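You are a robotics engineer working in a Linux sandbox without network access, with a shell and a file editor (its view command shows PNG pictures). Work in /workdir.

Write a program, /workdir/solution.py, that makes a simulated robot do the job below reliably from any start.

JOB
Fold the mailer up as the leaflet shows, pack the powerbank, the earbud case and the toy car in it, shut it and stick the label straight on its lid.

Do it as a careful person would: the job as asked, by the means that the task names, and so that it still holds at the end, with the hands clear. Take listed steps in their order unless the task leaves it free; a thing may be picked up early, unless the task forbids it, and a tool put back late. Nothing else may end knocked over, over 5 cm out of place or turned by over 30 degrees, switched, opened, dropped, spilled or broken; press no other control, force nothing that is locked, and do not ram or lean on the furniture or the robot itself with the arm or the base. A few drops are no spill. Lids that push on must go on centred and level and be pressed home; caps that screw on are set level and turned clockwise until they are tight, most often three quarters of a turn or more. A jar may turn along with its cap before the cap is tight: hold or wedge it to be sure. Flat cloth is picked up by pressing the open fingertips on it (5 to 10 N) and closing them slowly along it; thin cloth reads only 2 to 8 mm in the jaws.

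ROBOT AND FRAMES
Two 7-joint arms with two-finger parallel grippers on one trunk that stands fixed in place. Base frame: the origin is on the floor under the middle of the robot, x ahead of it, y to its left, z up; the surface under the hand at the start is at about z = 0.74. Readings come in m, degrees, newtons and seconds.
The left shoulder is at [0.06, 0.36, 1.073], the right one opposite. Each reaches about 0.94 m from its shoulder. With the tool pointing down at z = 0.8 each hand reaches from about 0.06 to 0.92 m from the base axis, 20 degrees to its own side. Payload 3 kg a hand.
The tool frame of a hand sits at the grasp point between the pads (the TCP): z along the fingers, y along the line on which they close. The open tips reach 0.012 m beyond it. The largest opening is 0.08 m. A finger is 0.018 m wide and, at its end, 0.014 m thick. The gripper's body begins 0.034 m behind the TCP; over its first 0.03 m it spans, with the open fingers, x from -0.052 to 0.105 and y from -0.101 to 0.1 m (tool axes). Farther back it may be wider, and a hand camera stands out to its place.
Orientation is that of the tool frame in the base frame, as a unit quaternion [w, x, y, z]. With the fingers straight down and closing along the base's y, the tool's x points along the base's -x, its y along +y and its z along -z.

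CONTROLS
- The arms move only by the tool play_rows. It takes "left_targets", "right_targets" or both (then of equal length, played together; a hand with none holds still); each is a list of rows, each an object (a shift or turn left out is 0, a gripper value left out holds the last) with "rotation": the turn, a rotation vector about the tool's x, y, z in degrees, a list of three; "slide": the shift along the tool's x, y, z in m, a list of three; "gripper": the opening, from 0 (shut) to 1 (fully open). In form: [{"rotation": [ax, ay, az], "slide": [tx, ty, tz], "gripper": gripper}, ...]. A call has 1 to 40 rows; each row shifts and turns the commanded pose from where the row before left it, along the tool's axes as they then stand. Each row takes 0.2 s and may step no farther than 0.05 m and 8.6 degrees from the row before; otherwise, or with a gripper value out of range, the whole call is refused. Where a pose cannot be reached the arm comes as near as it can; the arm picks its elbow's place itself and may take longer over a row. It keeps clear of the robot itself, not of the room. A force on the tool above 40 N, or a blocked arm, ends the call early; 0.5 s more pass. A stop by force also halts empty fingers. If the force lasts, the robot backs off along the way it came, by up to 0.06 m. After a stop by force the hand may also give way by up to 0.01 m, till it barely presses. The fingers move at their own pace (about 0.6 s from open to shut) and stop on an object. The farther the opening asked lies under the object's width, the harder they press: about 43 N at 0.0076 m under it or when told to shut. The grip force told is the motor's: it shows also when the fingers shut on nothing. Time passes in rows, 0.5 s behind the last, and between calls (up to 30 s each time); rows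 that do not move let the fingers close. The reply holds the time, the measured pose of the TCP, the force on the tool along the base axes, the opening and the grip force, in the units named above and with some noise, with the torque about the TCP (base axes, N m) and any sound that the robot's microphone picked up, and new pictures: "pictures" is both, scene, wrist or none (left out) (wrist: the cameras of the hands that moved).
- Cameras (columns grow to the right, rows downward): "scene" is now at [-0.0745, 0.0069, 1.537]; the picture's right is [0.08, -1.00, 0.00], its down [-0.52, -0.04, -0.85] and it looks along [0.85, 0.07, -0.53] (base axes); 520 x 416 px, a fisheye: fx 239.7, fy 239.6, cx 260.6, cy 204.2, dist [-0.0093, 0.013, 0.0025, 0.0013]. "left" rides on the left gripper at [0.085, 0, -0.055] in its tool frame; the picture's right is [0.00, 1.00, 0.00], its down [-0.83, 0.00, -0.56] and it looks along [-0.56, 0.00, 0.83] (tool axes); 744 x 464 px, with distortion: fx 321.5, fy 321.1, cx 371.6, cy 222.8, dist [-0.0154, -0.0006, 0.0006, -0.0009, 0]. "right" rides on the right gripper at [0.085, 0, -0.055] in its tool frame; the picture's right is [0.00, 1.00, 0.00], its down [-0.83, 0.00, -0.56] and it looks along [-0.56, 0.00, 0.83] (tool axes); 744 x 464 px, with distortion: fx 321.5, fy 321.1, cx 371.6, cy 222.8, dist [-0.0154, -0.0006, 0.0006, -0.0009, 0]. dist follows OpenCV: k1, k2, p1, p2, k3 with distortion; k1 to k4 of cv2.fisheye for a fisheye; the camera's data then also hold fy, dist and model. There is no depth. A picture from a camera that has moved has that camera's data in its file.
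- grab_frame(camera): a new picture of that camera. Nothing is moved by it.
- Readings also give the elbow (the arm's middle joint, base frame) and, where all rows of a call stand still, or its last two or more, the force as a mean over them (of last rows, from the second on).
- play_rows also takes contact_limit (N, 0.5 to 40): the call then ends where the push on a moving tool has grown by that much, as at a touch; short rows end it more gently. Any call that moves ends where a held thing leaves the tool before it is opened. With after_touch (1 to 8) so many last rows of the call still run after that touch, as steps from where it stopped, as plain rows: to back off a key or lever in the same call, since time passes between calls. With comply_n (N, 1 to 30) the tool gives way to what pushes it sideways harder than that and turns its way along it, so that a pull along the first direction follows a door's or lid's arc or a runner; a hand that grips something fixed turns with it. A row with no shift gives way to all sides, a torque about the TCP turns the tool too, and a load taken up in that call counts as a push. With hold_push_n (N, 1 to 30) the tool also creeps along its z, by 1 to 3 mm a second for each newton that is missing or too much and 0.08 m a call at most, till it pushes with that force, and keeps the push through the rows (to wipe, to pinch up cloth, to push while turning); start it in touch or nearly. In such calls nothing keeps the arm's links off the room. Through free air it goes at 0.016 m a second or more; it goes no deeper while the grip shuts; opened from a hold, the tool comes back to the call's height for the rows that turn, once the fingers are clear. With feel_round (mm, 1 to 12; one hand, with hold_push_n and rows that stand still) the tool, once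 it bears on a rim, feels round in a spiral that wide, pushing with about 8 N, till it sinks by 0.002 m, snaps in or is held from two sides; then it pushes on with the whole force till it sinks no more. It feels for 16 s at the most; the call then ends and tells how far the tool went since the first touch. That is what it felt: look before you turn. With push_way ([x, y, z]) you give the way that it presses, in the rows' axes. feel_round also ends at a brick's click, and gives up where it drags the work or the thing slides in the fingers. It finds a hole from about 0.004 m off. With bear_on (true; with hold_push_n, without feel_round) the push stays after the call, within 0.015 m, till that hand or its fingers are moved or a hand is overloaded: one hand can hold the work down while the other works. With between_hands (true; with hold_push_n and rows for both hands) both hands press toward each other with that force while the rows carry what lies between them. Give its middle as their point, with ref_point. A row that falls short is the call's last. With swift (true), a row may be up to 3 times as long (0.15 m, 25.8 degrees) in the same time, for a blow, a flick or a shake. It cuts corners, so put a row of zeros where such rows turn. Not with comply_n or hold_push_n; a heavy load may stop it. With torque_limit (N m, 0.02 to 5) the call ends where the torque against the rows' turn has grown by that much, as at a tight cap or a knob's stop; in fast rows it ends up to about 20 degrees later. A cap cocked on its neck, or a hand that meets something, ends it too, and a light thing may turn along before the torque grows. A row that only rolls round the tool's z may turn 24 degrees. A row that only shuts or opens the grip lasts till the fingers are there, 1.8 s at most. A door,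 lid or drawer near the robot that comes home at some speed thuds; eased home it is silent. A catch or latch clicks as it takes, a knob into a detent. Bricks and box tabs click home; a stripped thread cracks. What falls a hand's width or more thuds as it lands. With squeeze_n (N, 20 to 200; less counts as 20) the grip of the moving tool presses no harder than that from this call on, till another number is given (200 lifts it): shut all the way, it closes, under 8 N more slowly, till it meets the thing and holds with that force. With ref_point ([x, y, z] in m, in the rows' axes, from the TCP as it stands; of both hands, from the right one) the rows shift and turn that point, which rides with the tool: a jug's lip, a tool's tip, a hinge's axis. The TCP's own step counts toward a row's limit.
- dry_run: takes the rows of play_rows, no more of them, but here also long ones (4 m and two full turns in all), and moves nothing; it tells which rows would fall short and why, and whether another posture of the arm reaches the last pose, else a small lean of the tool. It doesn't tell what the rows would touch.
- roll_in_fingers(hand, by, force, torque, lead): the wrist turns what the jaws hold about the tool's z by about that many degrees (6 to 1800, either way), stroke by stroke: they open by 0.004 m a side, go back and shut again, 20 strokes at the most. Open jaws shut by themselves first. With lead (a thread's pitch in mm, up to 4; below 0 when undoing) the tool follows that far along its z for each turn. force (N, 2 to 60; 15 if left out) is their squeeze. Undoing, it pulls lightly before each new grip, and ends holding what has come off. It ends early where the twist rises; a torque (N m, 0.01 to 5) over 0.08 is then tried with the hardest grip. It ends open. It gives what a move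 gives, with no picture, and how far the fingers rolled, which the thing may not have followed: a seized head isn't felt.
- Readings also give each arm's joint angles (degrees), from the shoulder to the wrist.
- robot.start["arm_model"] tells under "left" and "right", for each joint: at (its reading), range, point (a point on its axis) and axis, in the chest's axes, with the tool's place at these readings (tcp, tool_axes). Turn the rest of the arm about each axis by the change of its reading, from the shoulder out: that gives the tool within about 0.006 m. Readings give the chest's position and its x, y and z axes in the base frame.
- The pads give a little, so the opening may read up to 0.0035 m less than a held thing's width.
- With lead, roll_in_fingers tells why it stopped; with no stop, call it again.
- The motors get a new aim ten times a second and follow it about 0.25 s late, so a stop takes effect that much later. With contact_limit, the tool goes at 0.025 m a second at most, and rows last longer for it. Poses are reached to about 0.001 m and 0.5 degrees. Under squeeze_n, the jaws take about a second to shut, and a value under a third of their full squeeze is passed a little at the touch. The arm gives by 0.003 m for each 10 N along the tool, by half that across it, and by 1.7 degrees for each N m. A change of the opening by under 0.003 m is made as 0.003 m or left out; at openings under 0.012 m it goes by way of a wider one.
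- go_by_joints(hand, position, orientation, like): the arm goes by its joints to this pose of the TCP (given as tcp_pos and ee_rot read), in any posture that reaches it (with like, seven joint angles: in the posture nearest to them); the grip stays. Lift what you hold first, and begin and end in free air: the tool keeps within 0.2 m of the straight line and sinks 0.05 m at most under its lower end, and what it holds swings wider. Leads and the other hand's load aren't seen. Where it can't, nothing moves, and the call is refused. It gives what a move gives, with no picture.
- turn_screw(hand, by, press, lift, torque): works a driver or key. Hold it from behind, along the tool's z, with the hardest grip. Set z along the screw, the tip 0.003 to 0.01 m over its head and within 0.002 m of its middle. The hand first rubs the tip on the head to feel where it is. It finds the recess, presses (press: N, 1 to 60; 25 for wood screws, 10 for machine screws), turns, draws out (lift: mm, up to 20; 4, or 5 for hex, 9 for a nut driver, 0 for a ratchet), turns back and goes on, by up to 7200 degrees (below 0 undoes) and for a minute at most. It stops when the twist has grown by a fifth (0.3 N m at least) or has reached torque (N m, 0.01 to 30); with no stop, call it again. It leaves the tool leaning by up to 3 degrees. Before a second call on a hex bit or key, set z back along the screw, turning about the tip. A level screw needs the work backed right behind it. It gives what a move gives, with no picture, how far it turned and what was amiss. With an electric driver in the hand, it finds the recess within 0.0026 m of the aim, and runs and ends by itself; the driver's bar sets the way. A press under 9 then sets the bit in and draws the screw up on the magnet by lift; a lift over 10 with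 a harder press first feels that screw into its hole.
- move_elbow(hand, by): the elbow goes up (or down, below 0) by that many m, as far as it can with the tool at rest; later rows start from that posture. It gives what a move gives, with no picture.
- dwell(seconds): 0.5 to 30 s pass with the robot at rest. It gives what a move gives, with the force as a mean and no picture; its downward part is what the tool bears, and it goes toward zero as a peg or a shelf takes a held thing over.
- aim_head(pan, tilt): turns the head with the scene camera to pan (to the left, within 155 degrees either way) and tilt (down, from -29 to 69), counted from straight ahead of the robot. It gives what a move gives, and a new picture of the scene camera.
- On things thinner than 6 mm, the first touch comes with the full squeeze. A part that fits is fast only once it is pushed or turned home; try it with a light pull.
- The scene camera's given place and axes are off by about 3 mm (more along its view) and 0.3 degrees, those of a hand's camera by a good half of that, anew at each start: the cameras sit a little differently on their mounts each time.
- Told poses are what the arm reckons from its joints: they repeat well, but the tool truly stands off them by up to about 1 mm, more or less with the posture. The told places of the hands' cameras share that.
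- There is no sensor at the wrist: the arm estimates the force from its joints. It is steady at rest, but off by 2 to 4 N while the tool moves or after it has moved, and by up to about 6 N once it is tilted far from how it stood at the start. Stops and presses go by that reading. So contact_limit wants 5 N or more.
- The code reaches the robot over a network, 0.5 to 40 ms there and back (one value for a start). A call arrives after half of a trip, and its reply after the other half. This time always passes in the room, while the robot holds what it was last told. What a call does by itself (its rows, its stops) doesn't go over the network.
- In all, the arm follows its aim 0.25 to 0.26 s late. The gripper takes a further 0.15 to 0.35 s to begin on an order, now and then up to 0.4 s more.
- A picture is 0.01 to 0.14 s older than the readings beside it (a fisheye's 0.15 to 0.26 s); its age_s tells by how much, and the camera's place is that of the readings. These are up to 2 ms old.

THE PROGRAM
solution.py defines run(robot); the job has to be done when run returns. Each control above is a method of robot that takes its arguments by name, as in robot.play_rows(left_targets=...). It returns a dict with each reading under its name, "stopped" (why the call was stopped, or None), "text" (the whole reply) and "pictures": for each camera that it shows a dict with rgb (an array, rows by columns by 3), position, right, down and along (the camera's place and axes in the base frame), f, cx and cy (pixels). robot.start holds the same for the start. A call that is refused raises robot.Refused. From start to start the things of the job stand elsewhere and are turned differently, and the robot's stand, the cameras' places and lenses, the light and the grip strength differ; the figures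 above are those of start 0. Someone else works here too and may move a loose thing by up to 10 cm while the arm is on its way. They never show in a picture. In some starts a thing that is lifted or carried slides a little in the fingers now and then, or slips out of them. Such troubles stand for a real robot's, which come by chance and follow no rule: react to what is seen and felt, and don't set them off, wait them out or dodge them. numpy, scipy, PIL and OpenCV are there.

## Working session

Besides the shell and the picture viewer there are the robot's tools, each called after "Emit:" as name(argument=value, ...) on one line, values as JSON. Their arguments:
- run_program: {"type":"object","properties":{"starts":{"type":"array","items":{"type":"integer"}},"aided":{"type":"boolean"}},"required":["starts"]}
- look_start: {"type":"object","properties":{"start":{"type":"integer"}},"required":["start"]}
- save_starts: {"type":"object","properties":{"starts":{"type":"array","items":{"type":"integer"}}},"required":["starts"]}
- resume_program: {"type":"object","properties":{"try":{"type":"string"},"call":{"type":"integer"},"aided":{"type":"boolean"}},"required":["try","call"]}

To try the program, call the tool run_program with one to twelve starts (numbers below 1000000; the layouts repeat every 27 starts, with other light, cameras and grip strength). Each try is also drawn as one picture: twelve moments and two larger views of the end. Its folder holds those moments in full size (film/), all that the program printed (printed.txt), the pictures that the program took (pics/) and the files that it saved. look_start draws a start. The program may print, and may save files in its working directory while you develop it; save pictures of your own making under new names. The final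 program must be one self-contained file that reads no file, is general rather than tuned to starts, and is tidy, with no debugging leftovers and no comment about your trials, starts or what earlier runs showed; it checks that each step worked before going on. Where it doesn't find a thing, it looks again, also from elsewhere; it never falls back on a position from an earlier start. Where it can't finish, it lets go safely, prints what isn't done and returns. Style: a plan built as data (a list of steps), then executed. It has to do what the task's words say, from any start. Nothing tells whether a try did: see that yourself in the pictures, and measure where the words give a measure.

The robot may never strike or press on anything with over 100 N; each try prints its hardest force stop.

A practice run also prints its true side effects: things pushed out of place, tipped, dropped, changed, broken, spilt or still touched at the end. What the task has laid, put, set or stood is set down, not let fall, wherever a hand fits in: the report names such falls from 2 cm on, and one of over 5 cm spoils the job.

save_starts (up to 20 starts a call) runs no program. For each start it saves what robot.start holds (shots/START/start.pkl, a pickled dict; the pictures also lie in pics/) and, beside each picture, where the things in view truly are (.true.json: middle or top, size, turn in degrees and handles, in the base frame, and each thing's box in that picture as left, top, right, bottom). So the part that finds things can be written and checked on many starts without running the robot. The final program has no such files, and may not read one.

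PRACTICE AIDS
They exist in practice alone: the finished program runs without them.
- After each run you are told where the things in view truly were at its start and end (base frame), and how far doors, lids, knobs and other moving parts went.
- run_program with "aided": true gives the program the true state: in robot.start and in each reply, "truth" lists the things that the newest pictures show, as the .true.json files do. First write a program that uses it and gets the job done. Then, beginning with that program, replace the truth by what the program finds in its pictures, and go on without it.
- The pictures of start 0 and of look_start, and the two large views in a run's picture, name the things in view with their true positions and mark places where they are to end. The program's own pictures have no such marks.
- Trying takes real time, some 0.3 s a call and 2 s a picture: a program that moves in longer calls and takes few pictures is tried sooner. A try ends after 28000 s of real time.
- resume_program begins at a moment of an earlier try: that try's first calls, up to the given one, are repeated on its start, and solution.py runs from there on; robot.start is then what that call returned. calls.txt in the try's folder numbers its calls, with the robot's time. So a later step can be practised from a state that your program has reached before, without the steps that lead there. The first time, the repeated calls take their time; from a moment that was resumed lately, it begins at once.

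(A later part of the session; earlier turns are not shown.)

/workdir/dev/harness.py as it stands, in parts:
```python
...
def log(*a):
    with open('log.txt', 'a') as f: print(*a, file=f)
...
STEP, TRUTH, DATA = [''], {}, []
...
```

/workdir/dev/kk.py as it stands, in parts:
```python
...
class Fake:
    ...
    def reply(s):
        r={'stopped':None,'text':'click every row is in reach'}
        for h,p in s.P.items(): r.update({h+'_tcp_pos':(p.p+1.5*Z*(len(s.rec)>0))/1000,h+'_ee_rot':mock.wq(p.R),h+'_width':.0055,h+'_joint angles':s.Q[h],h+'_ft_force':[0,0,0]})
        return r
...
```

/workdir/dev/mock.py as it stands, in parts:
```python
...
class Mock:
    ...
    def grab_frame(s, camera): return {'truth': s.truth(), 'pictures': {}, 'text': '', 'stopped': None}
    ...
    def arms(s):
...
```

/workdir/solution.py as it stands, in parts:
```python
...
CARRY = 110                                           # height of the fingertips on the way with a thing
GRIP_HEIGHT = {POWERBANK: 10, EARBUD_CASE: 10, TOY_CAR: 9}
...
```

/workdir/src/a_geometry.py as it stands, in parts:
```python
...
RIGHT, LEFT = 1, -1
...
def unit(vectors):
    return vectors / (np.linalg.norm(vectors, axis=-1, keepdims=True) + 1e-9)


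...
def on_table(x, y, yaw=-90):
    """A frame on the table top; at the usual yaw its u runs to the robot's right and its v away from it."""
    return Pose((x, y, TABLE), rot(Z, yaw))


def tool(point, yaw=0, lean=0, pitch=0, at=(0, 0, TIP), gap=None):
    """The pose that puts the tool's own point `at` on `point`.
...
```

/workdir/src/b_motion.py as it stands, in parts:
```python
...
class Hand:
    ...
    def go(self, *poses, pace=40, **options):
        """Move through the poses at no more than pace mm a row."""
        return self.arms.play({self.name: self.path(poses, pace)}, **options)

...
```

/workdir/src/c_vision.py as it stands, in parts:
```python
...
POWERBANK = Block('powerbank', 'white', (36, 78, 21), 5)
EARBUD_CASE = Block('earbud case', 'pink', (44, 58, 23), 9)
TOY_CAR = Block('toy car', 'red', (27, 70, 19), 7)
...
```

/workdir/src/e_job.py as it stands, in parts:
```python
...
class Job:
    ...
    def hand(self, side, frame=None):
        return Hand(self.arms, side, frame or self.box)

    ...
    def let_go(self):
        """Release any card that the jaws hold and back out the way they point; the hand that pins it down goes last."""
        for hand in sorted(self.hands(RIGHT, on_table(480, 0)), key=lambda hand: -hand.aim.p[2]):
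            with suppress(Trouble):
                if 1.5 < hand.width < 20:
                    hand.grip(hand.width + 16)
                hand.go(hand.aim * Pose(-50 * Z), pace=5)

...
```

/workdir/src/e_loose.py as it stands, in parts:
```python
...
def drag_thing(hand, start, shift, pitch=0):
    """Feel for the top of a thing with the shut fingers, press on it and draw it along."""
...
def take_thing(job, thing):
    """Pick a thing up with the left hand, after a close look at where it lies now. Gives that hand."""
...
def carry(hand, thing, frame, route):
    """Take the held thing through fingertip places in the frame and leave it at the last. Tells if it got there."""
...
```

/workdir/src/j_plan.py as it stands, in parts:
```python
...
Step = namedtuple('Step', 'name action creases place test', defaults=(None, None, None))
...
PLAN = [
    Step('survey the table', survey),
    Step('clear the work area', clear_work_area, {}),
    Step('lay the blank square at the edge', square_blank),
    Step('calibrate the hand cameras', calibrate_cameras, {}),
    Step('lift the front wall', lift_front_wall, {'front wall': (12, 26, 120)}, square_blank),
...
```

```bash
cd /workdir && cat src/a_geometry.py src/b_motion.py src/e_job.py src/j_plan.py; cat dev/harness.py
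```

```text
"""Fold a card mailer, pack three things in it, shut it and stick a label on its lid.

Lengths are in mm and angles in degrees. Most moves are given in the mailer's frame: its origin lies on
the table under the middle of the base, u runs to the right, v toward the lid and w up. They are written
for the right hand and mirrored for the left one. PLAN, at the end of the file, lists the steps.
"""
import re
from collections import namedtuple
from contextlib import suppress
from functools import cached_property, partial
from itertools import product

import cv2
import numpy as np
from scipy.ndimage import binary_propagation, map_coordinates
from scipy.optimize import least_squares
from scipy.spatial.transform import Rotation

# ------------------------------------------------------------------------------------------ geometry

X, Y, Z = np.eye(3)
RIGHT, LEFT = 1, -1
BACK, FRONT = 1, -1
SIDE = {RIGHT: 'right', LEFT: 'left'}
END = {BACK: 'back', FRONT: 'front'}
TABLE = 740       # height of the table top
CARD = 2.8        # thickness of the card
MID = CARD / 2    # the creases turn about the middle of the card
TIP = 12          # reach of the fingertips beyond the TCP
FINGER = 14       # thickness of a fingertip
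OPEN = 80         # widest opening of the jaws
GIVE = 0.32       # what the arm gives along the tool for each newton


def sind(angle):
    return np.sin(np.radians(angle))


def cosd(angle):
    return np.cos(np.radians(angle))


def wrap(angle, period=360):
    return (angle + period / 2) % period - period / 2


def ramp(x, x0, x1, y0, y1):
    return float(np.interp(x, [x0, x1], [y0, y1]))


def sweep(start, end, step):
    """Evenly spaced values from start to end, at most step apart."""
    return np.linspace(start, end, int(np.ceil(abs(end - start) / step)) + 1)


def unit(vectors):
    return vectors / (np.linalg.norm(vectors, axis=-1, keepdims=True) + 1e-9)


def facing(vectors, ways):
    """The vectors, each reversed if it points against its way."""
    return vectors * np.sign((vectors * ways).sum(-1, keepdims=True))


def rot(axis, angle):
    return cv2.Rodrigues(np.radians(angle) * np.asarray(axis, float))[0]


class Pose:
    """A place p and axes R; for a tool also the opening of the jaws (None leaves it as it is)."""

    def __init__(self, p, R=np.eye(3), gap=None):
        self.p, self.R, self.gap = np.array(p, float), R, gap

    def __mul__(self, inner):
        return Pose(self.outer(inner.p), self.R @ inner.R, inner.gap)

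    def outer(self, points):
        """Points given in these axes, in the frame that the pose itself is given in."""
        return self.p + np.asarray(points, float) @ self.R.T

    def inner(self, points):
        return (np.asarray(points, float) - self.p) @ self.R

    def inverse(self):
        return Pose(-self.p @ self.R, self.R.T)

    def moved(self, shift):
        return Pose(self.p + shift, self.R, self.gap)

    def turned(self, pivot, axis, angle):
        turn = rot(axis, angle)
        return Pose(pivot + turn @ (self.p - pivot), turn @ self.R, self.gap)

    def opened(self, gap):
        return Pose(self.p, self.R, gap)

    def on_side(self, side):
        """The pose as it is for the right hand, or its mirror image for the left."""
        return Pose(self.p * (side, 1, 1), np.diag([side, 1, 1]) @ self.R @ np.diag([1, side, 1]), self.gap)

    def toward(self, goal, pace, turn=8):
        """Poses on the straight way to goal, at most pace mm and turn degrees apart."""
        twist = Rotation.from_matrix(self.R.T @ goal.R).as_rotvec(degrees=True)
        count = max(1, int(np.ceil(max(np.linalg.norm(goal.p - self.p) / pace, np.linalg.norm(twist) / turn))))
        return [Pose(self.p + (goal.p - self.p) * k / count, self.R @ rot(twist, k / count), goal.gap)
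                for k in range(1, count + 1)]

    @property
    def yaw(self):
        return np.degrees(np.arctan2(self.R[1, 0], self.R[0, 0]))


def on_table(x, y, yaw=-90):
    """A frame on the table top; at the usual yaw its u runs to the robot's right and its v away from it."""
    return Pose((x, y, TABLE), rot(Z, yaw))


def tool(point, yaw=0, lean=0, pitch=0, at=(0, 0, TIP), gap=None):
    """The pose that puts the tool's own point `at` on `point`.

    At yaw 0 the fingers point down and close along u with the camera in front; at 90 the camera is on the
    outer side. lean tips the top of the hand outward and pitch tips it away from the robot.
    """
    R = rot(X, -pitch) @ rot(Y, lean) @ rot(Z, yaw) @ np.array([[0., -1, 0], [-1, 0, 0], [0, 0, -1]])
    return Pose(point - R @ at, R, gap)


def pushing(point, way, yaw, lean, pitch, gap, finger=0):
    """The pose that puts the foremost corner along `way` of one fingertip (or of the shut pair) on `point`."""
    corner = np.clip(4 * way @ tool(point, yaw, lean, pitch).R, -1, 1)
    middle, half = (finger * (gap + FINGER) / 2, FINGER / 2) if finger else (0, FINGER)
    return tool(point, yaw, lean, pitch, (9 * corner[0], middle + half * corner[1], TIP), gap)


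# -------------------------------------------------------------------------------------------- motion

class Trouble(Exception):
    """Something did not go as planned."""


class Arms:
    """Turns poses in the base frame into the robot's calls and keeps the latest readings."""

    def __init__(self, robot):
        self.robot, self.reply = robot, robot.start
        self.aim, self.clicks = {}, 0
        self.aim_where_they_are()

    def measured(self, name):
        w, x, y, z = self.reply[name + '_ee_rot']
        return Pose(1000 * np.array(self.reply[name + '_tcp_pos']), Rotation.from_quat([x, y, z, w]).as_matrix())

    def aim_where_they_are(self):
        self.aim = {name: self.measured(name) for name in SIDE.values()}

    def rows(self, name, poses):
        rows = []
        for before, pose in zip([self.aim[name]] + poses, poses):
            step = before.inverse() * pose
            rows.append({'slide': (step.p / 1000).tolist(),
                         'rotation': Rotation.from_matrix(step.R).as_rotvec(degrees=True).tolist()})
            if pose.gap is not None:
                rows[-1]['gripper'] = float(np.clip(pose.gap / OPEN, 0, 1))
        return rows

    def send(self, control, **arguments):
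        try:
            self.reply = control(**arguments)
        except self.robot.Refused as refusal:
            raise Trouble(str(refusal)) from refusal
        self.clicks += self.reply['text'].count('click')

    def play(self, paths, **options):
        """Play one pose a row for each named hand. Tells whether a touch that was asked for ended the move."""
        interruptions = 0
        while any(paths.values()):
            part = {name: poses[:40] for name, poses in paths.items()}
            rows = {name + '_targets': self.rows(name, poses) for name, poses in part.items()}
            self.send(self.robot.play_rows, **rows, **options)
            stopped = self.reply['stopped']
            if not stopped and 'out of reach' not in self.reply['text']:
                self.aim.update({name: poses[-1].opened(None) for name, poses in part.items()})
                paths = {name: poses[40:] for name, poses in paths.items()}
                continue
            aims, interruptions = self.aim, interruptions + 1
            self.aim_where_they_are()
            if stopped and 'as much as was asked' in stopped:
                return True
            # Card that snaps off a finger is reported like a knock or a lost load, and does no harm.
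            if not stopped or interruptions > (4 if 'left the tool' in stopped else 'passed its limit' in stopped):
                raise Trouble(stopped or 'a pose is out of reach')
            played = int(re.search(r'row (\d+)', stopped).group(1)) - 1
            paths = {name: poses[played:] for name, poses in paths.items()}
            self.take_up_again({name: paths.get(name, [aim])[0] for name, aim in aims.items()}, paths, stopped)
        return False

    def take_up_again(self, aims, moving, stopped):
        """After a stop, ease first the holding hand and then the moving one back to where they were meant to be."""
        for name in sorted(aims, key=lambda name: name in moving):
            distance = np.linalg.norm(aims[name].p - self.aim[name].p)
            if distance > 14 and f'({name} hand): the force' in stopped:
                raise Trouble(stopped)
            rows = self.rows(name, self.aim[name].toward(aims[name], max(1.2, distance / 20)))
            self.send(self.robot.play_rows, **{name + '_targets': rows})
            self.aim[name] = aims[name].opened(None)
            if self.reply['stopped']:
                self.aim_where_they_are()
                raise Trouble(self.reply['stopped'])

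    def swing(self, name, pose, posture):
        """Go to the pose by the joints, in the posture nearest to the given one."""
        x, y, z, w = Rotation.from_matrix(pose.R).as_quat().tolist()
        self.send(self.robot.go_by_joints, hand=name, position=(pose.p / 1000).tolist(), orientation=[w, x, y, z],
                  like=[float(angle) for angle in posture])
        self.aim[name] = pose.opened(None)
        if self.reply['stopped']:
            self.aim_where_they_are()
            raise Trouble(self.reply['stopped'])


class Hand:
    """One hand working in a frame; its poses are mirrored if it is the left one."""

    def __init__(self, arms, side, frame):
        self.arms, self.side, self.frame, self.name = arms, side, frame, SIDE[side]

    def in_base(self, pose):
        return self.frame * pose.on_side(self.side)

    @property
    def aim(self):
        return (self.frame.inverse() * self.arms.aim[self.name]).on_side(self.side)

    @property
    def measured(self):
        return (self.frame.inverse() * self.arms.measured(self.name)).on_side(self.side)

    @property
    def width(self):
        return 1000 * self.arms.reply[self.name + '_width']

    @property
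    def twist(self):
        """How far the upper arm or the forearm is wound away from its easy posture."""
        joints = self.arms.reply[self.name + '_joint angles']
        return max(abs(joints[2]), abs(joints[4]) - 35)

    def path(self, poses, pace):
        rows = [self.aim]
        for pose in poses:
            rows += rows[-1].toward(pose, pace)
        return [self.in_base(pose) for pose in rows[1:]]

    def go(self, *poses, pace=40, **options):
        """Move through the poses at no more than pace mm a row."""
        return self.arms.play({self.name: self.path(poses, pace)}, **options)

    def follow(self, pose_at, values, pace=40):
        self.go(*map(pose_at, values), pace=pace)

    def can_reach(self, poses):
        rows = self.arms.rows(self.name, [self.in_base(pose) for pose in poses])
        return 'every row is in reach' in self.arms.robot.dry_run(**{self.name + '_targets': rows})['text']

    def swing(self, pose, posture):
        self.arms.swing(self.name, self.in_base(pose), posture)

    def rise(self, height, pace=20):
        self.go(self.aim.moved(height * Z), pace=pace)

    def grip(self, gap):
        self.go(self.aim.opened(gap))

    def pinch(self, thinnest=0.8, thickest=6):
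        """Shut the jaws and make sure that they have met something of the right thickness."""
        self.grip(0)
        if not thinnest <= self.width <= thickest:
            raise Trouble(f'the {self.name} jaws closed to {self.width:.1f} mm')


def together(hands, routes, pace=40):
    """Move both hands at once, each through its own poses; the one that is done first waits."""
    paths = {hand.name: hand.path(route, pace) for hand, route in zip(hands, routes)}
    count = max(map(len, paths.values()))
    hands[0].arms.play({name: path + path[-1:] * (count - len(path)) for name, path in paths.items()})


# ------------------------------------------------------------------------------- the state of the job

HIGH_POSTURE = (0, -15, 0, 130, 0, 65, 0)
VIEW_POSTURE = (20, -15, 0, 155, 25, 35, -85)


class Job:
    """What is known of the table and the mailer, and the means to look again."""

    def __init__(self, robot):
        self.arms, self.eyes = Arms(robot), Eyes(robot)
        self.room = self.box = self.label = self.held_label = None
        self.angles = dict.fromkeys(CREASES, 0.0)
        self.limits = dict.fromkeys(CREASES, (-4, 12))
        self.things = {}
        self.least_share = 0.3    # of the mailer's edges that have to fit; more once the cameras are calibrated

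    def hand(self, side, frame=None):
        return Hand(self.arms, side, frame or self.box)

    def hands(self, side, frame=None):
        """The hand of this side and the other one."""
        return self.hand(side, frame), self.hand(-side, frame)

    def others(self, thing):
        return {other: frame for other, frame in self.things.items() if other != thing}

    @property
    def lid_tilt(self):
        return self.angles['back wall'] + self.angles['lid'] - 90

    def raise_hands(self, ahead=0):
        """Bring both hands high up, out of the head camera's view of the table."""
        hands = self.hands(RIGHT, on_table(480, 0))
        together(hands, [[Pose((*hand.aim.p[:2], max(hand.aim.p[2], 280)), hand.aim.R),
                          tool((360 - ahead / 2, ahead, 420 - ahead / 2), gap=OPEN)] for hand in hands])
        for hand in hands:
            if hand.twist > 20:
                hand.swing(hand.aim, HIGH_POSTURE)

    def let_go(self):
        """Release any card that the jaws hold and back out the way they point; the hand that pins it down goes last."""
        for hand in sorted(self.hands(RIGHT, on_table(480, 0)), key=lambda hand: -hand.aim.p[2]):
            with suppress(Trouble):
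                if 1.5 < hand.width < 20:
                    hand.grip(hand.width + 16)
                hand.go(hand.aim * Pose(-50 * Z), pace=5)

    def onlookers(self):
        """Both hands, in a square frame at the mailer that is not too close to the robot."""
        return self.hands(RIGHT, on_table(max(self.box.p[0], 480), self.box.p[1]))

    def step_back(self, tall):
        """Bring the hands to both sides of the mailer, from where their cameras see it, with the elbows up."""
        hands = self.onlookers()
        view = tool((215, -25, 250), 80, 10, gap=OPEN) if tall else tool((215, -25, 190), 80, 18, gap=OPEN)
        routes = []
        for hand in hands:
            u, v, w = hand.aim.p
            route = [Pose((u, v, max(w, 150)), hand.aim.R), Pose((max(u, 200), max(v, 0), max(w, 150)), hand.aim.R)]
            if hand.twist > 85:
                hand.go(*route, tool((300, 0, 340), 30))
                hand.swing(hand.aim, HIGH_POSTURE)
                route = []
            routes.append(route + [view])
        together(hands, routes)
        for hand in hands:
            if hand.twist > 20 or np.linalg.norm(hand.measured.p - hand.aim.p) > 1.5:
                hand.swing(hand.aim, VIEW_POSTURE)

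    def look(self, expected=None):
        """Measure where the mailer lies and how its creases stand; `expected` holds those that have moved."""
        guess, moved = {**self.angles, **(expected or {})}, list(expected or ())
        for attempt in range(3):
            self.step_back(tall=guess['back wall'] > 75 and guess['lid'] < 60)
            before = self.box
            if self.measure(guess, moved) and np.linalg.norm(self.box.p - before.p) < 50:
                return
            self.raise_hands(85 * attempt)
            self.measure(guess, moved, ('scene', 'left', 'right'))
        raise Trouble('the mailer cannot be made out')

    def measure(self, guess, moved=(), cameras=('left', 'right'), earlier=()):
        """Fit the mailer to new pictures and tell whether it fits. With earlier ones, the cameras are fitted too."""
        pictures = [*map(self.eyes.picture, cameras), *earlier]
        shapes = [np.array([*self.box.p[:2], self.box.yaw, *angles.values()]) for angles in (guess, self.angles)]
        stiffness = np.array([0, 0, 0] + [0.5 if name in moved else 80 / np.ptp(self.limits[name]) for name in CREASES])
        shape, share = match_edges(pictures, match_silhouette(pictures, shapes, stiffness), stiffness, bool(earlier))
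        if share > self.least_share:
            self.box, self.angles = on_table(*shape[:3]), dict(zip(CREASES, shape[3:]))
            self.eyes.mounts.update({picture.camera: picture.mount for picture in pictures})
        return share > self.least_share

    def search(self, find, what):
        """Look for something with each camera, then again from high up and from farther ahead."""
        for ahead in (None, 0, 170):
            if ahead is not None:
                self.raise_hands(ahead)
            for camera in ('scene', 'left', 'right'):
                found = find(self.eyes.picture(camera))
                if found:
                    return found
        raise Trouble(f'the {what} is not to be seen')

    def find(self, block, floor=0):
        return self.search(partial(find_block, block=block, floor=floor), block.name)


# ------------------------------------------------------------------------------------------ the plan

# `creases` gives, for each crease that a step moves, the least, usual and greatest angle that it may leave.
# `place` brings the mailer to where the step needs it. `test` checks what else the step should have brought
# about. A step with neither creases nor a test checks itself.
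Step = namedtuple('Step', 'name action creases place test', defaults=(None, None, None))


def ears_in(side):
    return {f'{SIDE[side]} front ear': (70, 88, 175), f'{SIDE[side]} back ear': (70, 88, 175),
            'front wall': (40, 62, 120), 'back wall': (35, 54, 120)}


def side_creased(side):
    return {f'{SIDE[side]} outer wall': (22, 40, 96)}


def side_locked(side):
    return {f'{SIDE[side]} outer wall': (82, 90, 98), f'{SIDE[side]} wall top': (50, 80, 110),
            f'{SIDE[side]} inner wall': (70, 99, 130), 'front wall': (76, 88, 104), 'back wall': (76, 89, 104)}


PLAN = [
    Step('survey the table', survey),
    Step('clear the work area', clear_work_area, {}),
    Step('lay the blank square at the edge', square_blank),
    Step('calibrate the hand cameras', calibrate_cameras, {}),
    Step('lift the front wall', lift_front_wall, {'front wall': (12, 26, 120)}, square_blank),
    Step('crease the front wall', crease_front_wall, {'front wall': (52, 71, 120)}),
    Step('start the back crease', start_back_crease, {'back wall': (8, 16, 120), 'base': (-4, 16, 60)}, make_room_behind),
    Step('crease the back wall', crease_back_wall, {'back wall': (48, 66, 120), 'base': (-4, 0, 4)}, make_room_behind),
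    Step('fold the right ears in', partial(crease_ears, side=RIGHT), ears_in(RIGHT), make_room_beside),
    Step('fold the left ears in', partial(crease_ears, side=LEFT), ears_in(LEFT), make_room_beside),
    Step('crease the right wall', partial(crease_side_wall, side=RIGHT), side_creased(RIGHT), make_room_beside),
    Step('roll the right wall over', partial(lock_first_side, side=RIGHT), side_locked(RIGHT), make_room_beside),
    Step('roll the left wall over', partial(lock_second_side, side=LEFT), side_locked(LEFT), make_room_beside),
    Step('pack the powerbank', partial(pack, thing=POWERBANK, u=44, depth=23.5), {}),
    Step('pack the earbud case', partial(pack, thing=EARBUD_CASE, u=-4, depth=25.5), {}),
    Step('pack the toy car', partial(pack, thing=TOY_CAR, u=-48, depth=27.5), {}),
    Step('crease the tuck flap', crease_flap, {'tuck flap': (30, 46, 100)}),
    Step('crease the right wing', partial(crease_wing, side=RIGHT), {'right lid wing': (34, 50, 100)}),
    Step('crease the left wing', partial(crease_wing, side=LEFT), {'left lid wing': (34, 50, 100)}),
    Step('tuck the wings in', tuck_wings,
         {'lid': (14, 25, 96), 'right lid wing': (68, 85, 110), 'left lid wing': (68, 85, 110)}),
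    Step('shut the lid', shut_lid, {'lid': (83, 91, 100), 'tuck flap': (70, 88, 120)}),
    Step('peel the label off', peel_label),
    Step('lay the label on the lid', lay_label, {}, test=check_label),
    Step('press the label on', press_label, {'lid': (83, 91, 100)}, test=check_label),
]


def check(job, step):
    """See in new pictures whether the step has done what it should."""
    creases = step.creases or {}
    job.limits.update({name: (least, greatest) for name, (least, _, greatest) in creases.items()})
    job.look({name: usual for name, (_, usual, _) in creases.items()})
    for name, (least, _, greatest) in creases.items():
        if not least <= job.angles[name] <= greatest:
            raise Trouble(f'the {name} stands at {job.angles[name]:.0f} degrees')
    if step.test:
        step.test(job)


def perform(job, step):
    """Do one step and check it, up to three times. Gives the last trouble if it never worked."""
    for _ in range(3):
        try:
            if step.place:
                step.place(job)
            step.action(job)
            if step.creases is not None:
                check(job, step)
            return None
        except Trouble as trouble:
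            last_trouble = trouble
        job.let_go()
        with suppress(Trouble):
            if job.room:
                check(job, step)
            if step.creases or step.test:
                return None
    return last_trouble


def run(robot):
    job = Job(robot)
    for index, step in enumerate(PLAN):
        trouble = perform(job, step)
        if trouble:
            print(f'Gave up ({trouble}). Not done:', '; '.join(step.name for step in PLAN[index:]))
            return


# ============ dev harness
import pickle, base64, time, traceback, zlib
np.set_printoptions(precision=1, suppress=True, linewidth=200)
def log(*a):
    with open('log.txt', 'a') as f: print(*a, file=f)
SKIP = ('stops so far', 'clock', 'left_', 'right_', 'left joints', 'right joints', 'chest', 'head pan')
class Spy:
    def __init__(s, r): s.r, s.Refused, s.start, s.n, s.peak, s.trace = r, r.Refused, r.start, CFG.get('call', 0), 0, []
    def __getattr__(s, name):
        def call(**k):
            s.n += 1
            try: out = getattr(s.r, name)(**k)
            except s.Refused as e: log('  ! refused', s.n, name, str(e)[:300]); raise
            if name != 'grab_frame':
                e = [l[:330] for l in out['text'].split('\n') if l.strip() and not l.startswith(SKIP)]
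                if e and name != 'go_by_joints' and e != ['every row is in reach'] or out.get('stopped'): log('  !', s.n, name, e)
            if 'left_tcp_pos' in out:
                s.trace.append((s.n, STEP[0], {'call': (name, k), **{k: v for k, v in out.items() if k not in ('pictures', 'truth', 'text')}}))
                if CFG.get('film') and name == 'play_rows':
                    for c in CFG['film'].split(): s.r.grab_frame(camera=c); s.n += 1
            elif 'truth' in out and out['truth']: TRUTH.update({t['name']: t for t in out['truth']})
            return out
        return call
STEP, TRUTH, DATA = [''], {}, []
ab = lambda n: ''.join(w[0] for w in n.split()).upper()
def show(box, angles):
    return '(%.1f %.1f %.1f) ' % (*box.p[:2], box.yaw) + ' '.join('%s=%.0f' % (ab(n), a) for n, a in angles.items() if abs(a) > 1.5)
def true_state(job, guess=None):
    box, angles = job.box, dict(guess or job.angles)
    if 'mailer' in TRUTH:
        t = TRUTH['mailer']
        box = on_table(*np.array(t['centre'][:2]) * 1000, t['yaw']) * Pose((0, -59 * (1 - cosd(t['tilt'])), 0))
        angles['base'] = t['tilt']
    angles.update({n[7:]: t['now'] for n, t in TRUTH.items() if n.startswith('mailer ') and 'now' in t})
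    for end, e in ((FRONT, 'front'), (BACK, 'back')):
        for side, s in SIDE.items():
            t = TRUTH.get(f'mailer {s} {e} ear')
            if t and f'mailer {e} wall' not in TRUTH:
                up = box.R.T @ t['axis'] * -side * end
                a = np.degrees(np.arctan2(up[2], up[1] * end)) + end * angles.get('base', 0)
                angles[f'{e} wall'] = a; TRUTH[f'mailer {e} wall'] = {'now': a}
    return box, angles
_measure, _picture = Job.measure, Eyes.picture
SHOTS = []
def picture(s, camera):
    p = _picture(s, camera); SHOTS.append((camera, s.robot.n, p.data)); return p
Eyes.picture = picture
SHARE, _match = [0], match_edges
def match_edges(*a):
    out = _match(*a); SHARE[0] = out[1]; return out
def measure(job, *a, **k):
    TRUTH.clear(); SHOTS[:] = SHOTS[len(SHOTS) - len(k.get('earlier', ())):]; before = (job.box.p, job.box.yaw, dict(job.angles)); t0 = time.process_time(); failed = None
    ok = True
    if CFG.get('vision'):
        ok = _measure(job, *a, **k)
        log('    seen', show(job.box, job.angles), 'q%.2f' % SHARE[0], *(['mounts', *[np.r_[m.p, Rotation.from_matrix(m.R).as_rotvec(degrees=True) * 10] for n, m in job.eyes.mounts.items() if n != 'scene']] if 'earlier' in k else []))
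    else:
        for c in k.get('cameras', ('left', 'right')): job.eyes.picture(c)
    if TRUTH:
        if CFG.get('truth', True) and ('mailer' not in TRUTH or sum(n.startswith('mailer ') for n in TRUTH) < 16): job.eyes.picture('scene')
        box, angles = true_state(job, None if CFG.get('vision') and not failed else a[0])
        if CFG.get('vision'): log('      err', '%.1f %.1f %.1f' % (*(job.box.p - box.p)[:2], wrap(job.box.yaw - box.yaw)) if 'mailer' in TRUTH else '', *['%s%+.0f' % (ab(n), job.angles[n] - angles[n]) for n in CREASES if abs(job.angles[n] - angles[n]) > 2.5])
        else: log('    true', show(box, angles), '' if 'mailer' in TRUTH else 'NO POSE')
        if CFG.get('truth', True): job.box, job.angles = box, {n: angles[n] for n in job.angles}
    DATA.append(dict(step=STEP[0], before=before, args=a, limits=dict(job.limits), mounts={n: P2(f) for n, f in job.eyes.mounts.items()}, truth=dict(TRUTH), hands={h: (job.arms.measured(h).p, job.arms.measured(h).R, job.arms.reply[h + '_width']) for h in SIDE.values()},
                     shots=[(c, n, {**d, 'rgb': cv2.imencode('.png', d['rgb'])[1]}) for c, n, d in SHOTS]))
    pickle.dump(DATA[-1], open('look%02d.pkl' % len(DATA), 'wb'))
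    return ok
Job.measure = measure
P2 = lambda f: f and (f.p, f.R)
def state(job):
    return dict(box=P2(job.box), label=P2(job.label), angles=job.angles, limits=job.limits, clicks=job.arms.clicks, things={t.name: P2(f) for t, f in job.things.items()},
                mounts={n: P2(f) for n, f in job.eyes.mounts.items()},
                room=job.room and {k: P2(v) for k, v in vars(job.room).items() if isinstance(v, Pose)})
_init, _perform, _run = Job.__init__, perform, run
def init(job, robot):
    if 'left_tcp_pos' not in robot.start: robot.start = robot.dwell(seconds=0.5)
    _init(job, robot)
    if CFG.get('state'):
        s = pickle.loads(base64.b64decode(CFG['state'])); P = lambda t: t and Pose(*t)
        job.box, job.label = P(s['box']), P(s['label']); job.angles.update(s['angles']); job.limits.update(s.get('limits', {})); job.arms.clicks = s.get('clicks', 0)
        job.things = {t: P(s['things'][t.name]) for t in THINGS if t.name in s['things']}
        job.eyes.mounts.update({n: P(f) for n, f in s.get('mounts', {}).items()})
        job.room = Room.__new__(Room); vars(job.room).update({k: P(v) for k, v in (s.get('room') or {}).items()})
    exec(CFG.get('setup', ''), globals(), {'job': job})
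Job.__init__ = init
def perform(job, step):
    r = job.arms.robot; STEP[0] = step.name; k = len(r.trace)
    log('==', step.name, 'call', r.n, 't%.0f' % job.arms.reply['clock'])
    pickle.dump(state(job), open('state%04d.pkl' % r.n, 'wb'))
    try: return _perform(job, step)
    finally:
        pickle.dump(r.trace, open('trace.pkl', 'wb')); pickle.dump(state(job), open('state%04d.pkl' % r.n, 'wb'))
        if step.action is survey and job.room: log('    edge', job.room.edge, *[f.p[:2] for f in (job.room.at_edge, job.room.for_back_fold, job.room.for_work, job.box)], '%.0f' % job.box.yaw)
_let_go = Job.let_go
def let_go(job):
    e = LAST[0]
    log('  TROUBLE call', job.arms.robot.n, str(e)[:110], [(f.name, f.lineno) for f in traceback.extract_tb(e.__traceback__)[1:4]],
        *['%s %s' % (h.name[0], h.measured.p) for h in job.hands(RIGHT, job.box or on_table(480, 0))]); _let_go(job)
Job.let_go = let_go
LAST = [None]
def _tinit(s, *a): Exception.__init__(s, *a); LAST[0] = s
Trouble.__init__ = _tinit
def run(robot):
    exec(CFG.get('plan', ''), globals())
    try: _run(Spy(robot))
    except Trouble: pass
    except Exception: log(traceback.format_exc())
    log('END')
def steps(a='', b=None):
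    i = next(i for i, s in enumerate(PLAN) if s.name.startswith(a)); j = next(i for i, s in enumerate(PLAN) if s.name.startswith(b)) if b else 99
    return PLAN[i:j + 1]
def tab(job, side, note=''):
    TRUTH.clear(); s = SIDE[side]; r = job.arms.reply; names = [f'mailer {s} {n}' for n in ('outer wall', 'wall top', 'inner wall')]
    for c in (s, 'scene', SIDE[-side]):
        if not all(n in TRUTH for n in names): job.arms.robot.grab_frame(camera=c)
    a = [TRUTH.get(n, {}).get('now', np.nan) for n in names]; c = np.radians(np.cumsum(a))
    log('   ', note, a, 'tab %.2f %.2f' % (103 + np.dot([63, 7, 64], np.cos(c)), 1.4 + np.dot([63, 7, 64], np.sin(c))), job.hand(side).measured.p, np.array(r[s + '_ft_force']), 'w%.2f g%.0f' % (job.hand(side).width, r[s + '_grip_force']), 'clicks', job.arms.clicks)
```

```bash
cd /workdir && cat src/d_room.py; cat dev/x.py; cat sum logs; ls runs | tail -30
```

```text
# ------------------------------------------------------------------------------- room on the table

def zone(right, left=None):
    """An area round the mailer, from the (u, v) corners of its two halves, listed from front to back."""
    return np.array([(u, v, 0) for u, v in right] + [(-u, v, 0) for u, v in (left or right)[::-1]], float)


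BLANK = zone([(155, -122), (160, -62), (237, -54), (237, 54), (160, 62), (146, 215), (85, 293)])
BACK_FOLD_ZONE = zone([(325, -122), (325, 25), (248, 30), (248, 102), (146, 215), (85, 293)],
                      [(250, -122), (250, 305), (110, 330), (70, 293)])
WORK_ZONE = zone([(353, -185), (383, -85), (353, 15), (313, 22), (304, 105), (238, 112), (238, 190), (100, 216)])
LOW_WORK_ZONE = zone([(345, -190), (345, 15), (305, 90), (255, 175), (200, 280), (85, 293)])
MIDDLE_OF_BLANK = Pose((0, 20, 0))


class Room:
    """A map of the table top: its front edge, what stands on it for good, and the places to work at."""

    def __init__(self, picture, blank, things, label):
        self.view = view = TopView(picture)
        wood = view.masks['wood']
        across = slice(*view.cells([(0, -400), (0, 400)])[:, 1])
        shade = np.median(np.log(view.rgb[across, :, 1] + 1), 0)
        first = np.argmax((wood | view.masks['teal'])[across].mean(0) > 0.8)
        self.edge = view.corner[0] + view.cell * (first - 2 + np.argmax(np.gradient(shade)[first - 2:first + 10]))
        self.top = view.painted([rectangle(self.edge, 2000, -2000, 2000)])
        loose = view.distances(view.painted([blank.outer(BLANK)]) | self.taken_by(things)) < 24
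        fixed = view.without_slivers(self.top & (1 - wood) & ~loose, 16)
        self.clearance = view.distances(fixed | view.painted([label.outer(rectangle(-60, 60, -20, 98)),
                                                              label.outer(rectangle(-31, 31, -43, 43))]))
        nearest = self.edge + 78
        self.at_edge = self.place_for(BLANK, (max(self.edge + 90, 400), 20), nearest, self.edge + 102)
        self.for_back_fold = self.place_for(BACK_FOLD_ZONE, (480, 40), max(nearest, 400), 560)
        self.for_work = self.place_for(WORK_ZONE, (520, 20), max(nearest, 510), max(nearest, 530))

    def taken_by(self, things):
        return self.view.painted([frame.outer(footprint(thing)) for thing, frame in things.items()])

    def place_for(self, area, wish, nearest, farthest):
        """The mailer's frame nearest to the wish at which this area round it is free."""
        points = np.vstack([along_outline(area * size, 10)[0] for size in (1, 0.8, 0.6)])

        def worth(frame):
            free = self.view.read(self.clearance, frame.outer(points)).min()
            return min(free, 14) - 0.1 * np.linalg.norm(frame.p[:2] - wish)

        return max((on_table(x, y) for x in sweep(nearest, farthest, 6) for y in sweep(0, 216, 6)), key=worth)

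    def route(self, blank, things):
        """Frames, a few mm apart, through which the flat blank slides to the table's edge without touching anything."""
        def leg(a, b):
            count = int(np.hypot(np.linalg.norm((b - a)[:2]), 2.1 * (b - a)[2]) / 3.5)
            return list(np.linspace(a, b, count + 2)[1:])

        def worth(places):
            free = [self.view.read(clearance, (on_table(*place) * back).outer(rim)).min() for place in places[::3]]
            return -np.square(np.minimum(free, 24) - 24).sum() / 20 - len(places)

        clearance = np.minimum(self.clearance, self.view.distances(self.taken_by(things))) if things else self.clearance
        rim, back = along_outline(BLANK, 15)[0], MIDDLE_OF_BLANK.inverse()
        goal = np.array([*(self.at_edge * MIDDLE_OF_BLANK).p[:2], -90])
        start = np.array([*(blank * MIDDLE_OF_BLANK).p[:2], wrap(blank.yaw + 90) - 90])
        options = [leg(start, goal)] if abs(start[2] - goal[2]) < 60 else []
        for spot in [start[:2]] + [(self.edge + x, y) for x in (130, 170, 210) for y in range(-40, 181, 40)]:
            before, after = np.array([*spot, start[2]]), np.array([*spot, goal[2]])
            options.append(leg(start, before) + leg(before, after) + leg(after, goal))
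        return [on_table(*place) * back for place in max(options, key=worth)]

    def needed(self, blank):
        """Distances from all that the blank and the low parts of the hands will sweep over."""
        areas = [frame.outer(BLANK) for frame in self.route(blank, {})[::3]]
        for a, b in ((self.at_edge, self.for_back_fold), (self.for_back_fold, self.for_work)):
            areas += [frame.outer(BLANK) for frame in a.toward(b, 15)]
        areas += [self.for_back_fold.outer(rectangle(-215, 0, 0, 285)), self.for_work.outer(LOW_WORK_ZONE)]
        return self.view.distances(self.view.painted(areas))

    def spot_aside(self, frame, needed, others):
        """The nearest free spot within the left hand's easy reach at which a thing is out of the way."""
        places = self.view.places(np.indices(needed.shape)[::-1].transpose(1, 2, 0))
        reach = np.linalg.norm(places - LEFT_SHOULDER[:2], axis=-1)
        spare = np.min([needed - 60, self.clearance - 90, places[..., 0] - self.edge - 60, reach - 340, 740 - reach,
                        self.view.distances(self.taken_by(others)) - 62], 0)
        worth = np.minimum(spare, 0) - 0.02 * np.linalg.norm(places - frame.p[:2], axis=-1)
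        return on_table(*places[np.unravel_index(worth.argmax(), worth.shape)])



def trial(job):
    a, b, c = POWERBANK, EARBUD_CASE, TOY_CAR
    def put(t, f):
        carry(job, t, f, [(0, 0, 48), (0, 0, 24), (0, 0, GRIP_HEIGHT[t] + 1)]); job.things[t] = f
    f = on_table(560, 540)
    put(a, f)
    for t, side in ((b, 1), (c, -1)):
        g = f * Pose((side * (18 + t.size[0] / 2 + 8), -75, 0)); put(t, g); nudge(job.hand(LEFT, g), t, 75); job.things[t] = g * Pose(75 * Y)
    log('packed tight', job.arms.robot.n)
    for t, f in ((b, on_table(470, 640)), (a, on_table(600, 680)), (c, on_table(720, 640))):
        put(t, f); log(t.name, job.arms.robot.n)
_nudge = nudge
def nudge(hand, thing, shift): log('nudge', thing.name, shift); _nudge(hand, thing, shift)
PLAN[1:] = [Step('trial', trial)]
#!/usr/bin/env python3
# ./sum [batch] : one block per start with the oddities only
import sys,glob,re,os,numpy as np
b=sys.argv[1] if sys.argv[1:] else sorted(os.listdir('/workdir/runs'))[-1].split('_')[0]
os.system('date')
for d in sorted(glob.glob(f'/workdir/runs/{b}*')):
    if not os.path.exists(d+'/log.txt'): continue
    L=open(d+'/log.txt').read().split('\n'); step=''; E=[]; Q=[]; out=[]
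    for l in L:
        if l.startswith('=='): step=l[3:]
        elif l.startswith('      err'):
            m=re.match(r'\s+err (\S+) (\S+) (\S+)',l)
            if m and m[1][-1].isdigit() and m[1][0] in '-0123456789': E.append([float(x) for x in m.groups()])
        elif l.startswith('    seen'): Q.append(float(re.search(r' q(\d\.\d+)',l)[1])); seen=l
        elif l.strip() and not l.startswith(('    edge','END')) and not l.endswith("['heard: click, click']"):
            l=re.sub(r"the force on the tool |\(the readings are from after the stop\)|; the commanded pose.*?['\"]|play_rows |stopped in ",'',l); out.append(f'  [{step[:22]}] {l.strip()[:230]}')
    E=np.array(E[4:] or [[0,0,0]])
    print('##',d[14:],'|',step,'| err',E.mean(0).round(1)[:2],abs(E).max(0),'q',min(Q or [0]),open(d+'/printed.txt').read()[:90].strip() if os.path.exists(d+'/printed.txt') else ''); print('\n'.join(out)) if out else 0
#!/bin/bash
# ./logs [lines] [width] : tails of the newest batch (env RUN)
b=${RUN:-$(ls /workdir/runs | tail -1 | cut -d_ -f1)}; date
for d in /workdir/runs/$b*; do echo "#### $(basename $d)"; cat $d/log.txt 2>/dev/null | tail -n ${1:-6} | cut -c1-${2:-330}; cat $d/printed.txt 2>/dev/null | cut -c1-400; done
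064_start7
064_start8
064_start9
065_start8
066_start8
067_start3
068_start0
068_start10
068_start11
068_start12
068_start13
068_start14
068_start15
068_start17
068_start2
068_start4
068_start6
068_start8
069_start1000
069_start1002
069_start1004
069_start1006
069_start1008
069_start1017
069_start1018
069_start1019
069_start1020
069_start1022
069_start1024
069_start1025
```

```bash
cd /workdir && ./build vision=1 truth=0 plan="PLAN[:]=steps('survey','clear')" && echo ok
```

```text
ok
```

Emit:
run_program(starts=[1008], aided=true)

```text
start 1008: the program ran to its end; ended at 42 s after 30 calls; force stops 0; side effects: none; picture: runs/070_start1008/film.png
truly, at the start (base frame, m): mailer middle [0.609, 0.038, 0.741], turned 22.0 degrees; powerbank middle [0.587, 0.467, 0.75], turned 35.0 degrees; mailer inside top [0.607, 0.042, 0.743], turned 22.0 degrees; earbud case middle [0.777, 0.246, 0.751], turned 129.0 degrees; toy car middle [0.695, 0.341, 0.752], turned 115.0 degrees; label middle [0.793, -0.343, 0.815], turned -72.0 degrees; mailer tuck flap middle [0.511, 0.285, 0.741], turned to -0.0 degrees (shut 90.0, open 0.0); mailer lid middle [0.543, 0.205, 0.741], turned to -0.0 degrees (shut 90.0, open 0.0); mailer left front ear middle [0.524, -0.091, 0.741], turned to -0.0 degrees (shut 90.0, open 0.0); mailer right lid wing middle [0.65, 0.248, 0.741], turned to 0.0 degrees (shut 90.0, open 0.0); mailer front wall middle [0.642, -0.046, 0.741], turned to 0.0 degrees (shut 90.0, open 0.0); mailer left lid wing middle [0.435, 0.163, 0.741], turned to 0.0 degrees (shut 90.0, open 0.0); mailer left outer wall middle [0.483, -0.011, 0.741], turned to -0.0 degrees (shut 90.0, open 0.0); mailer left wall top middle [0.451, -0.024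, 0.741], turned to -0.0 degrees (shut 90.0, open 0.0); mailer left inner wall middle [0.419, -0.037, 0.741], turned to -0.0 degrees (shut 90.0, open 0.0); mailer back wall middle [0.575, 0.123, 0.741], turned to -0.0 degrees (shut 90.0, open 0.0)
truly, at the end (base frame, m): mailer middle [0.609, 0.038, 0.741], turned 22.0 degrees; powerbank middle [0.587, 0.467, 0.75], turned 35.0 degrees; mailer inside top [0.607, 0.042, 0.743], turned 22.0 degrees; earbud case middle [0.796, 0.34, 0.751], turned -179.0 degrees; toy car middle [0.709, 0.386, 0.752], turned -179.0 degrees; label middle [0.793, -0.343, 0.815], turned -72.0 degrees; mailer right lid wing middle [0.65, 0.248, 0.741], turned to 0.0 degrees (shut 90.0, open 0.0); mailer lid middle [0.543, 0.205, 0.741], turned to -0.0 degrees (shut 90.0, open 0.0); mailer tuck flap middle [0.511, 0.285, 0.741], turned to -0.0 degrees (shut 90.0, open 0.0); mailer left front ear middle [0.524, -0.091, 0.741], turned to -0.0 degrees (shut 90.0, open 0.0); mailer back wall middle [0.575, 0.123, 0.741], turned to -0.0 degrees (shut 90.0, open 0.0); mailer right back ear middle [0.693, 0.168, 0.741], turned to 0.0 degrees (shut 90.0, open 0.0); mailer front wall middle [0.642, -0.046, 0.741], turned to 0.0 degrees (shut 90.0, open 0.0); mailer left lid wing middle [0.435, 0.163, 0.741], turned to 0.0 degrees (shut 90.0, open 0.0); mailer left outer wall middle [0.483, -0.011, 0.741], turned to -0.0 degrees (shut 90.0, open 0.0); mailer left wall top middle [0.451, -0.024, 0.741], turned to -0.0 degrees (shut 90.0, open 0.0)
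truly, parts that move: mailer tuck flap turns from 90 (shut) to 0 (open) degrees: -0 at the start, -0 to -0 on the way, -0 at the end; mailer lid turns from 90 (shut) to 0 (open) degrees: -0 at the start, -0 to -0 on the way, -0 at the end; mailer left front ear turns from 90 (shut) to 0 (open) degrees: -0 at the start, -0 to -0 on the way, -0 at the end; mailer right lid wing turns from 90 (shut) to 0 (open) degrees: 0 at the start, 0 to 0 on the way, 0 at the end; mailer front wall turns from 90 (shut) to 0 (open) degrees: 0 at the start, 0 to 0 on the way, 0 at the end; mailer left lid wing turns from 90 (shut) to 0 (open) degrees: 0 at the start, 0 to 0 on the way, 0 at the end; mailer left outer wall turns from 90 (shut) to 0 (open) degrees: -0 at the start, -0 to -0 on the way, -0 at the end; mailer left wall top turns from 90 (shut) to 0 (open) degrees: -0 at the start, -0 to -0 on the way, -0 at the end
```

```bash
cd /workdir && ./logs 12; grep -n -B3 -A12 "TROUBLE" runs/069_start1008/log.txt | cut -c1-200 | head -30; cat > dev/x.py <<'EOF'

def where(job, t):
    TRUTH.clear(); job.eyes.robot.grab_frame(camera='scene'); x = TRUTH.get(t.name)
    log('   ', t.name, x and (np.array(x['centre']) * 1000, x['yaw'], x.get('tilt')), 'belief', job.things[t].p, 'call', job.arms.robot.n, np.array(job.arms.reply['left_joint angles']))
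def put(job, t, f):
    ok = carry(take_thing(job, t), t, f, [(0, 0, 48), (0, 0, 24), (0, 0, GRIP_HEIGHT + 1)]); job.things[t] = f; log('put', ok); where(job, t)
def shove(job, t, d):
    f = job.things[t]; x, y, _ = -unit(f.p - LEFT_SHOULDER) * np.sign(d)
    up, side = job.hand(LEFT, on_table(*f.p[:2])), tool(CARRY * Z, 90); up.go(side)
    drag_thing(job.hand(LEFT, on_table(*f.p[:2], np.degrees(np.arctan2(-x, y)))), 0 * Y, -abs(d) * Y, 35)
    up.go(side, tool(CARRY * Z)); log('shoved'); where(job, t)
def trial(job):
    a, b, c = POWERBANK, EARBUD_CASE, TOY_CAR
    for t, f, d, g in ((b, (795, 250), 85, (560, 620)), (c, (760, 600), 80, (660, 600)), (a, (415, 380), -60, (600, 450)), (a, (800, 420), 80, (600, 450))):
        try:
            put(job, t, on_table(*f)); shove(job, t, d); put(job, t, on_table(*g))
        except Trouble as e: job.let_go()
_nudge, _draw = nudge, draw_within_reach
def nudge(hand, thing, shift): log('nudge', thing.name, shift); _nudge(hand, thing, shift)
def draw_within_reach(job, thing): log('draw', thing.name); _draw(job, thing); where(job, thing)
PLAN[1:] = [Step('trial', trial)]
EOF
./build vision=1 truth=0 extra=dev/x.py
```

```text
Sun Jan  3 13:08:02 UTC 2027
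#### 070_start1008
== survey the table call 0 t0
    edge 412.0 [502.  18.] [490.  42.] [520.  18.] [612.  36.] 22
== clear the work area call 3 t2
    seen (609.4 34.2 21.7)  q0.80
      err 0.4 -3.8 -0.3
END
2-    edge 412.0 [502.  18.] [490.  42.] [520.  18.] [604.  36.] 22
3-== clear the work area call 3 t2
4-  ! 20 play_rows ['left hand out of reach, approached as far as the arm can: row 2 (row 2: the arm is stretched; short by 0.03 m and 0.0 degrees)']
5:  TROUBLE call 20 a pose is out of reach [('clear_work_area', 1004), ('carry', 970), ('take_thing', 932)] r [-263.2 -320.1  432. ] l [-299.7   72.4  121.9]
6-    seen (609.4 34.0 21.7)  q0.79
7-      err 0.4 -4.0 -0.3
8-  ! 28 play_rows ['left hand out of reach, approached as far as the arm can: row 1 (row 1: the arm is stretched; short by 0.01 m and 0.0 degrees)']
9:  TROUBLE call 28 a pose is out of reach [('clear_work_area', 1004), ('carry', 970), ('take_thing', 945)] r [-108.5 -190.2  201.1] l [-294.1   78.7   85.8]
10-    seen (609.3 34.1 21.8)  q0.79
11-      err 0.3 -3.9 -0.2
12-  ! 34 play_rows ['left hand out of reach, approached as far as the arm can: row 9 (row 9: the arm is stretched; short by 0.024 m and 0.0 degrees)']
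13:  TROUBLE call 34 a pose is out of reach [('clear_work_area', 1004), ('carry', 970), ('take_thing', 932)] r [-104.5 -194.4  202. ] l [-293.9   76.8  110.6]
14-    seen (609.6 34.2 21.7)  q0.80
15-      err 0.6 -3.8 -0.3
16-END
```

Emit:
run_program(starts=[1008], aided=true)

```text
start 1008: the program ran to its end; ended at 252 s after 143 calls; force stops 0; side effects: left bank on the floor; left bank was dropped, not set down; picture: runs/071_start1008/film.png
truly, at the start (base frame, m): mailer middle [0.609, 0.038, 0.741], turned 22.0 degrees; powerbank middle [0.587, 0.467, 0.75], turned 35.0 degrees; mailer inside top [0.607, 0.042, 0.743], turned 22.0 degrees; earbud case middle [0.777, 0.246, 0.751], turned 129.0 degrees; toy car middle [0.695, 0.341, 0.752], turned 115.0 degrees; label middle [0.793, -0.343, 0.815], turned -72.0 degrees; mailer tuck flap middle [0.511, 0.285, 0.741], turned to -0.0 degrees (shut 90.0, open 0.0); mailer lid middle [0.543, 0.205, 0.741], turned to -0.0 degrees (shut 90.0, open 0.0); mailer left front ear middle [0.524, -0.091, 0.741], turned to -0.0 degrees (shut 90.0, open 0.0); mailer right lid wing middle [0.65, 0.248, 0.741], turned to 0.0 degrees (shut 90.0, open 0.0); mailer front wall middle [0.642, -0.046, 0.741], turned to 0.0 degrees (shut 90.0, open 0.0); mailer left lid wing middle [0.435, 0.163, 0.741], turned to 0.0 degrees (shut 90.0, open 0.0); mailer left outer wall middle [0.483, -0.011, 0.741], turned to -0.0 degrees (shut 90.0, open 0.0); mailer left wall top middle [0.451, -0.024, 0.741], turned to -0.0 degrees (shut 90.0, open 0.0); mailer left inner wall middle [0.419, -0.037, 0.741], turned to -0.0 degrees (shut 90.0, open 0.0); mailer back wall middle [0.575, 0.123, 0.741], turned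 to -0.0 degrees (shut 90.0, open 0.0)
truly, at the end (base frame, m): mailer middle [0.609, 0.038, 0.741], turned 22.0 degrees; powerbank middle [-0.434, 0.589, 0.01], turned -52.0 degrees; mailer inside top [0.607, 0.042, 0.743], turned 22.0 degrees; earbud case middle [0.556, 0.621, 0.751], turned 180.0 degrees; toy car middle [0.656, 0.6, 0.752], turned -180.0 degrees; label middle [0.793, -0.343, 0.815], turned -72.0 degrees; mailer left front ear middle [0.524, -0.091, 0.741], turned to -0.0 degrees (shut 90.0, open 0.0); mailer front wall middle [0.642, -0.046, 0.741], turned to 0.0 degrees (shut 90.0, open 0.0); mailer left outer wall middle [0.483, -0.011, 0.741], turned to -0.0 degrees (shut 90.0, open 0.0); mailer left inner wall middle [0.419, -0.037, 0.741], turned to -0.0 degrees (shut 90.0, open 0.0); mailer right front ear middle [0.759, 0.002, 0.741], turned to -0.0 degrees (shut 90.0, open 0.0); label feeder middle [0.832, -0.331, 0.777], turned -72.0 degrees; mailer left back ear middle [0.458, 0.075, 0.741], turned to 0.0 degrees (shut 90.0, open 0.0); mailer back wall middle [0.575, 0.123, 0.741], turned to -0.0 degrees (shut 90.0, open 0.0); mailer right outer wall middle [0.734, 0.088, 0.741], turned to -0.0 degrees (shut 90.0, open 0.0); mailer right wall top middle [0.767, 0.101, 0.741], turned to 0.0 degrees (shut 90.0, open 0.0)
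truly, parts that move: mailer tuck flap turns from 90 (shut) to 0 (open) degrees: -0 at the start, -0 to -0 on the way, -0 at the end; mailer lid turns from 90 (shut) to 0 (open) degrees: -0 at the start, -0 to -0 on the way, -0 at the end; mailer left front ear turns from 90 (shut) to 0 (open) degrees: -0 at the start, -0 to -0 on the way, -0 at the end; mailer right lid wing turns from 90 (shut) to 0 (open) degrees: 0 at the start, 0 to 0 on the way, 0 at the end; mailer front wall turns from 90 (shut) to 0 (open) degrees: 0 at the start, 0 to 0 on the way, 0 at the end; mailer left lid wing turns from 90 (shut) to 0 (open) degrees: 0 at the start, 0 to 0 on the way, 0 at the end; mailer left outer wall turns from 90 (shut) to 0 (open) degrees: -0 at the start, -0 to -0 on the way, -0 at the end; mailer left wall top turns from 90 (shut) to 0 (open) degrees: -0 at the start, -0 to -0 on the way, -0 at the end
```

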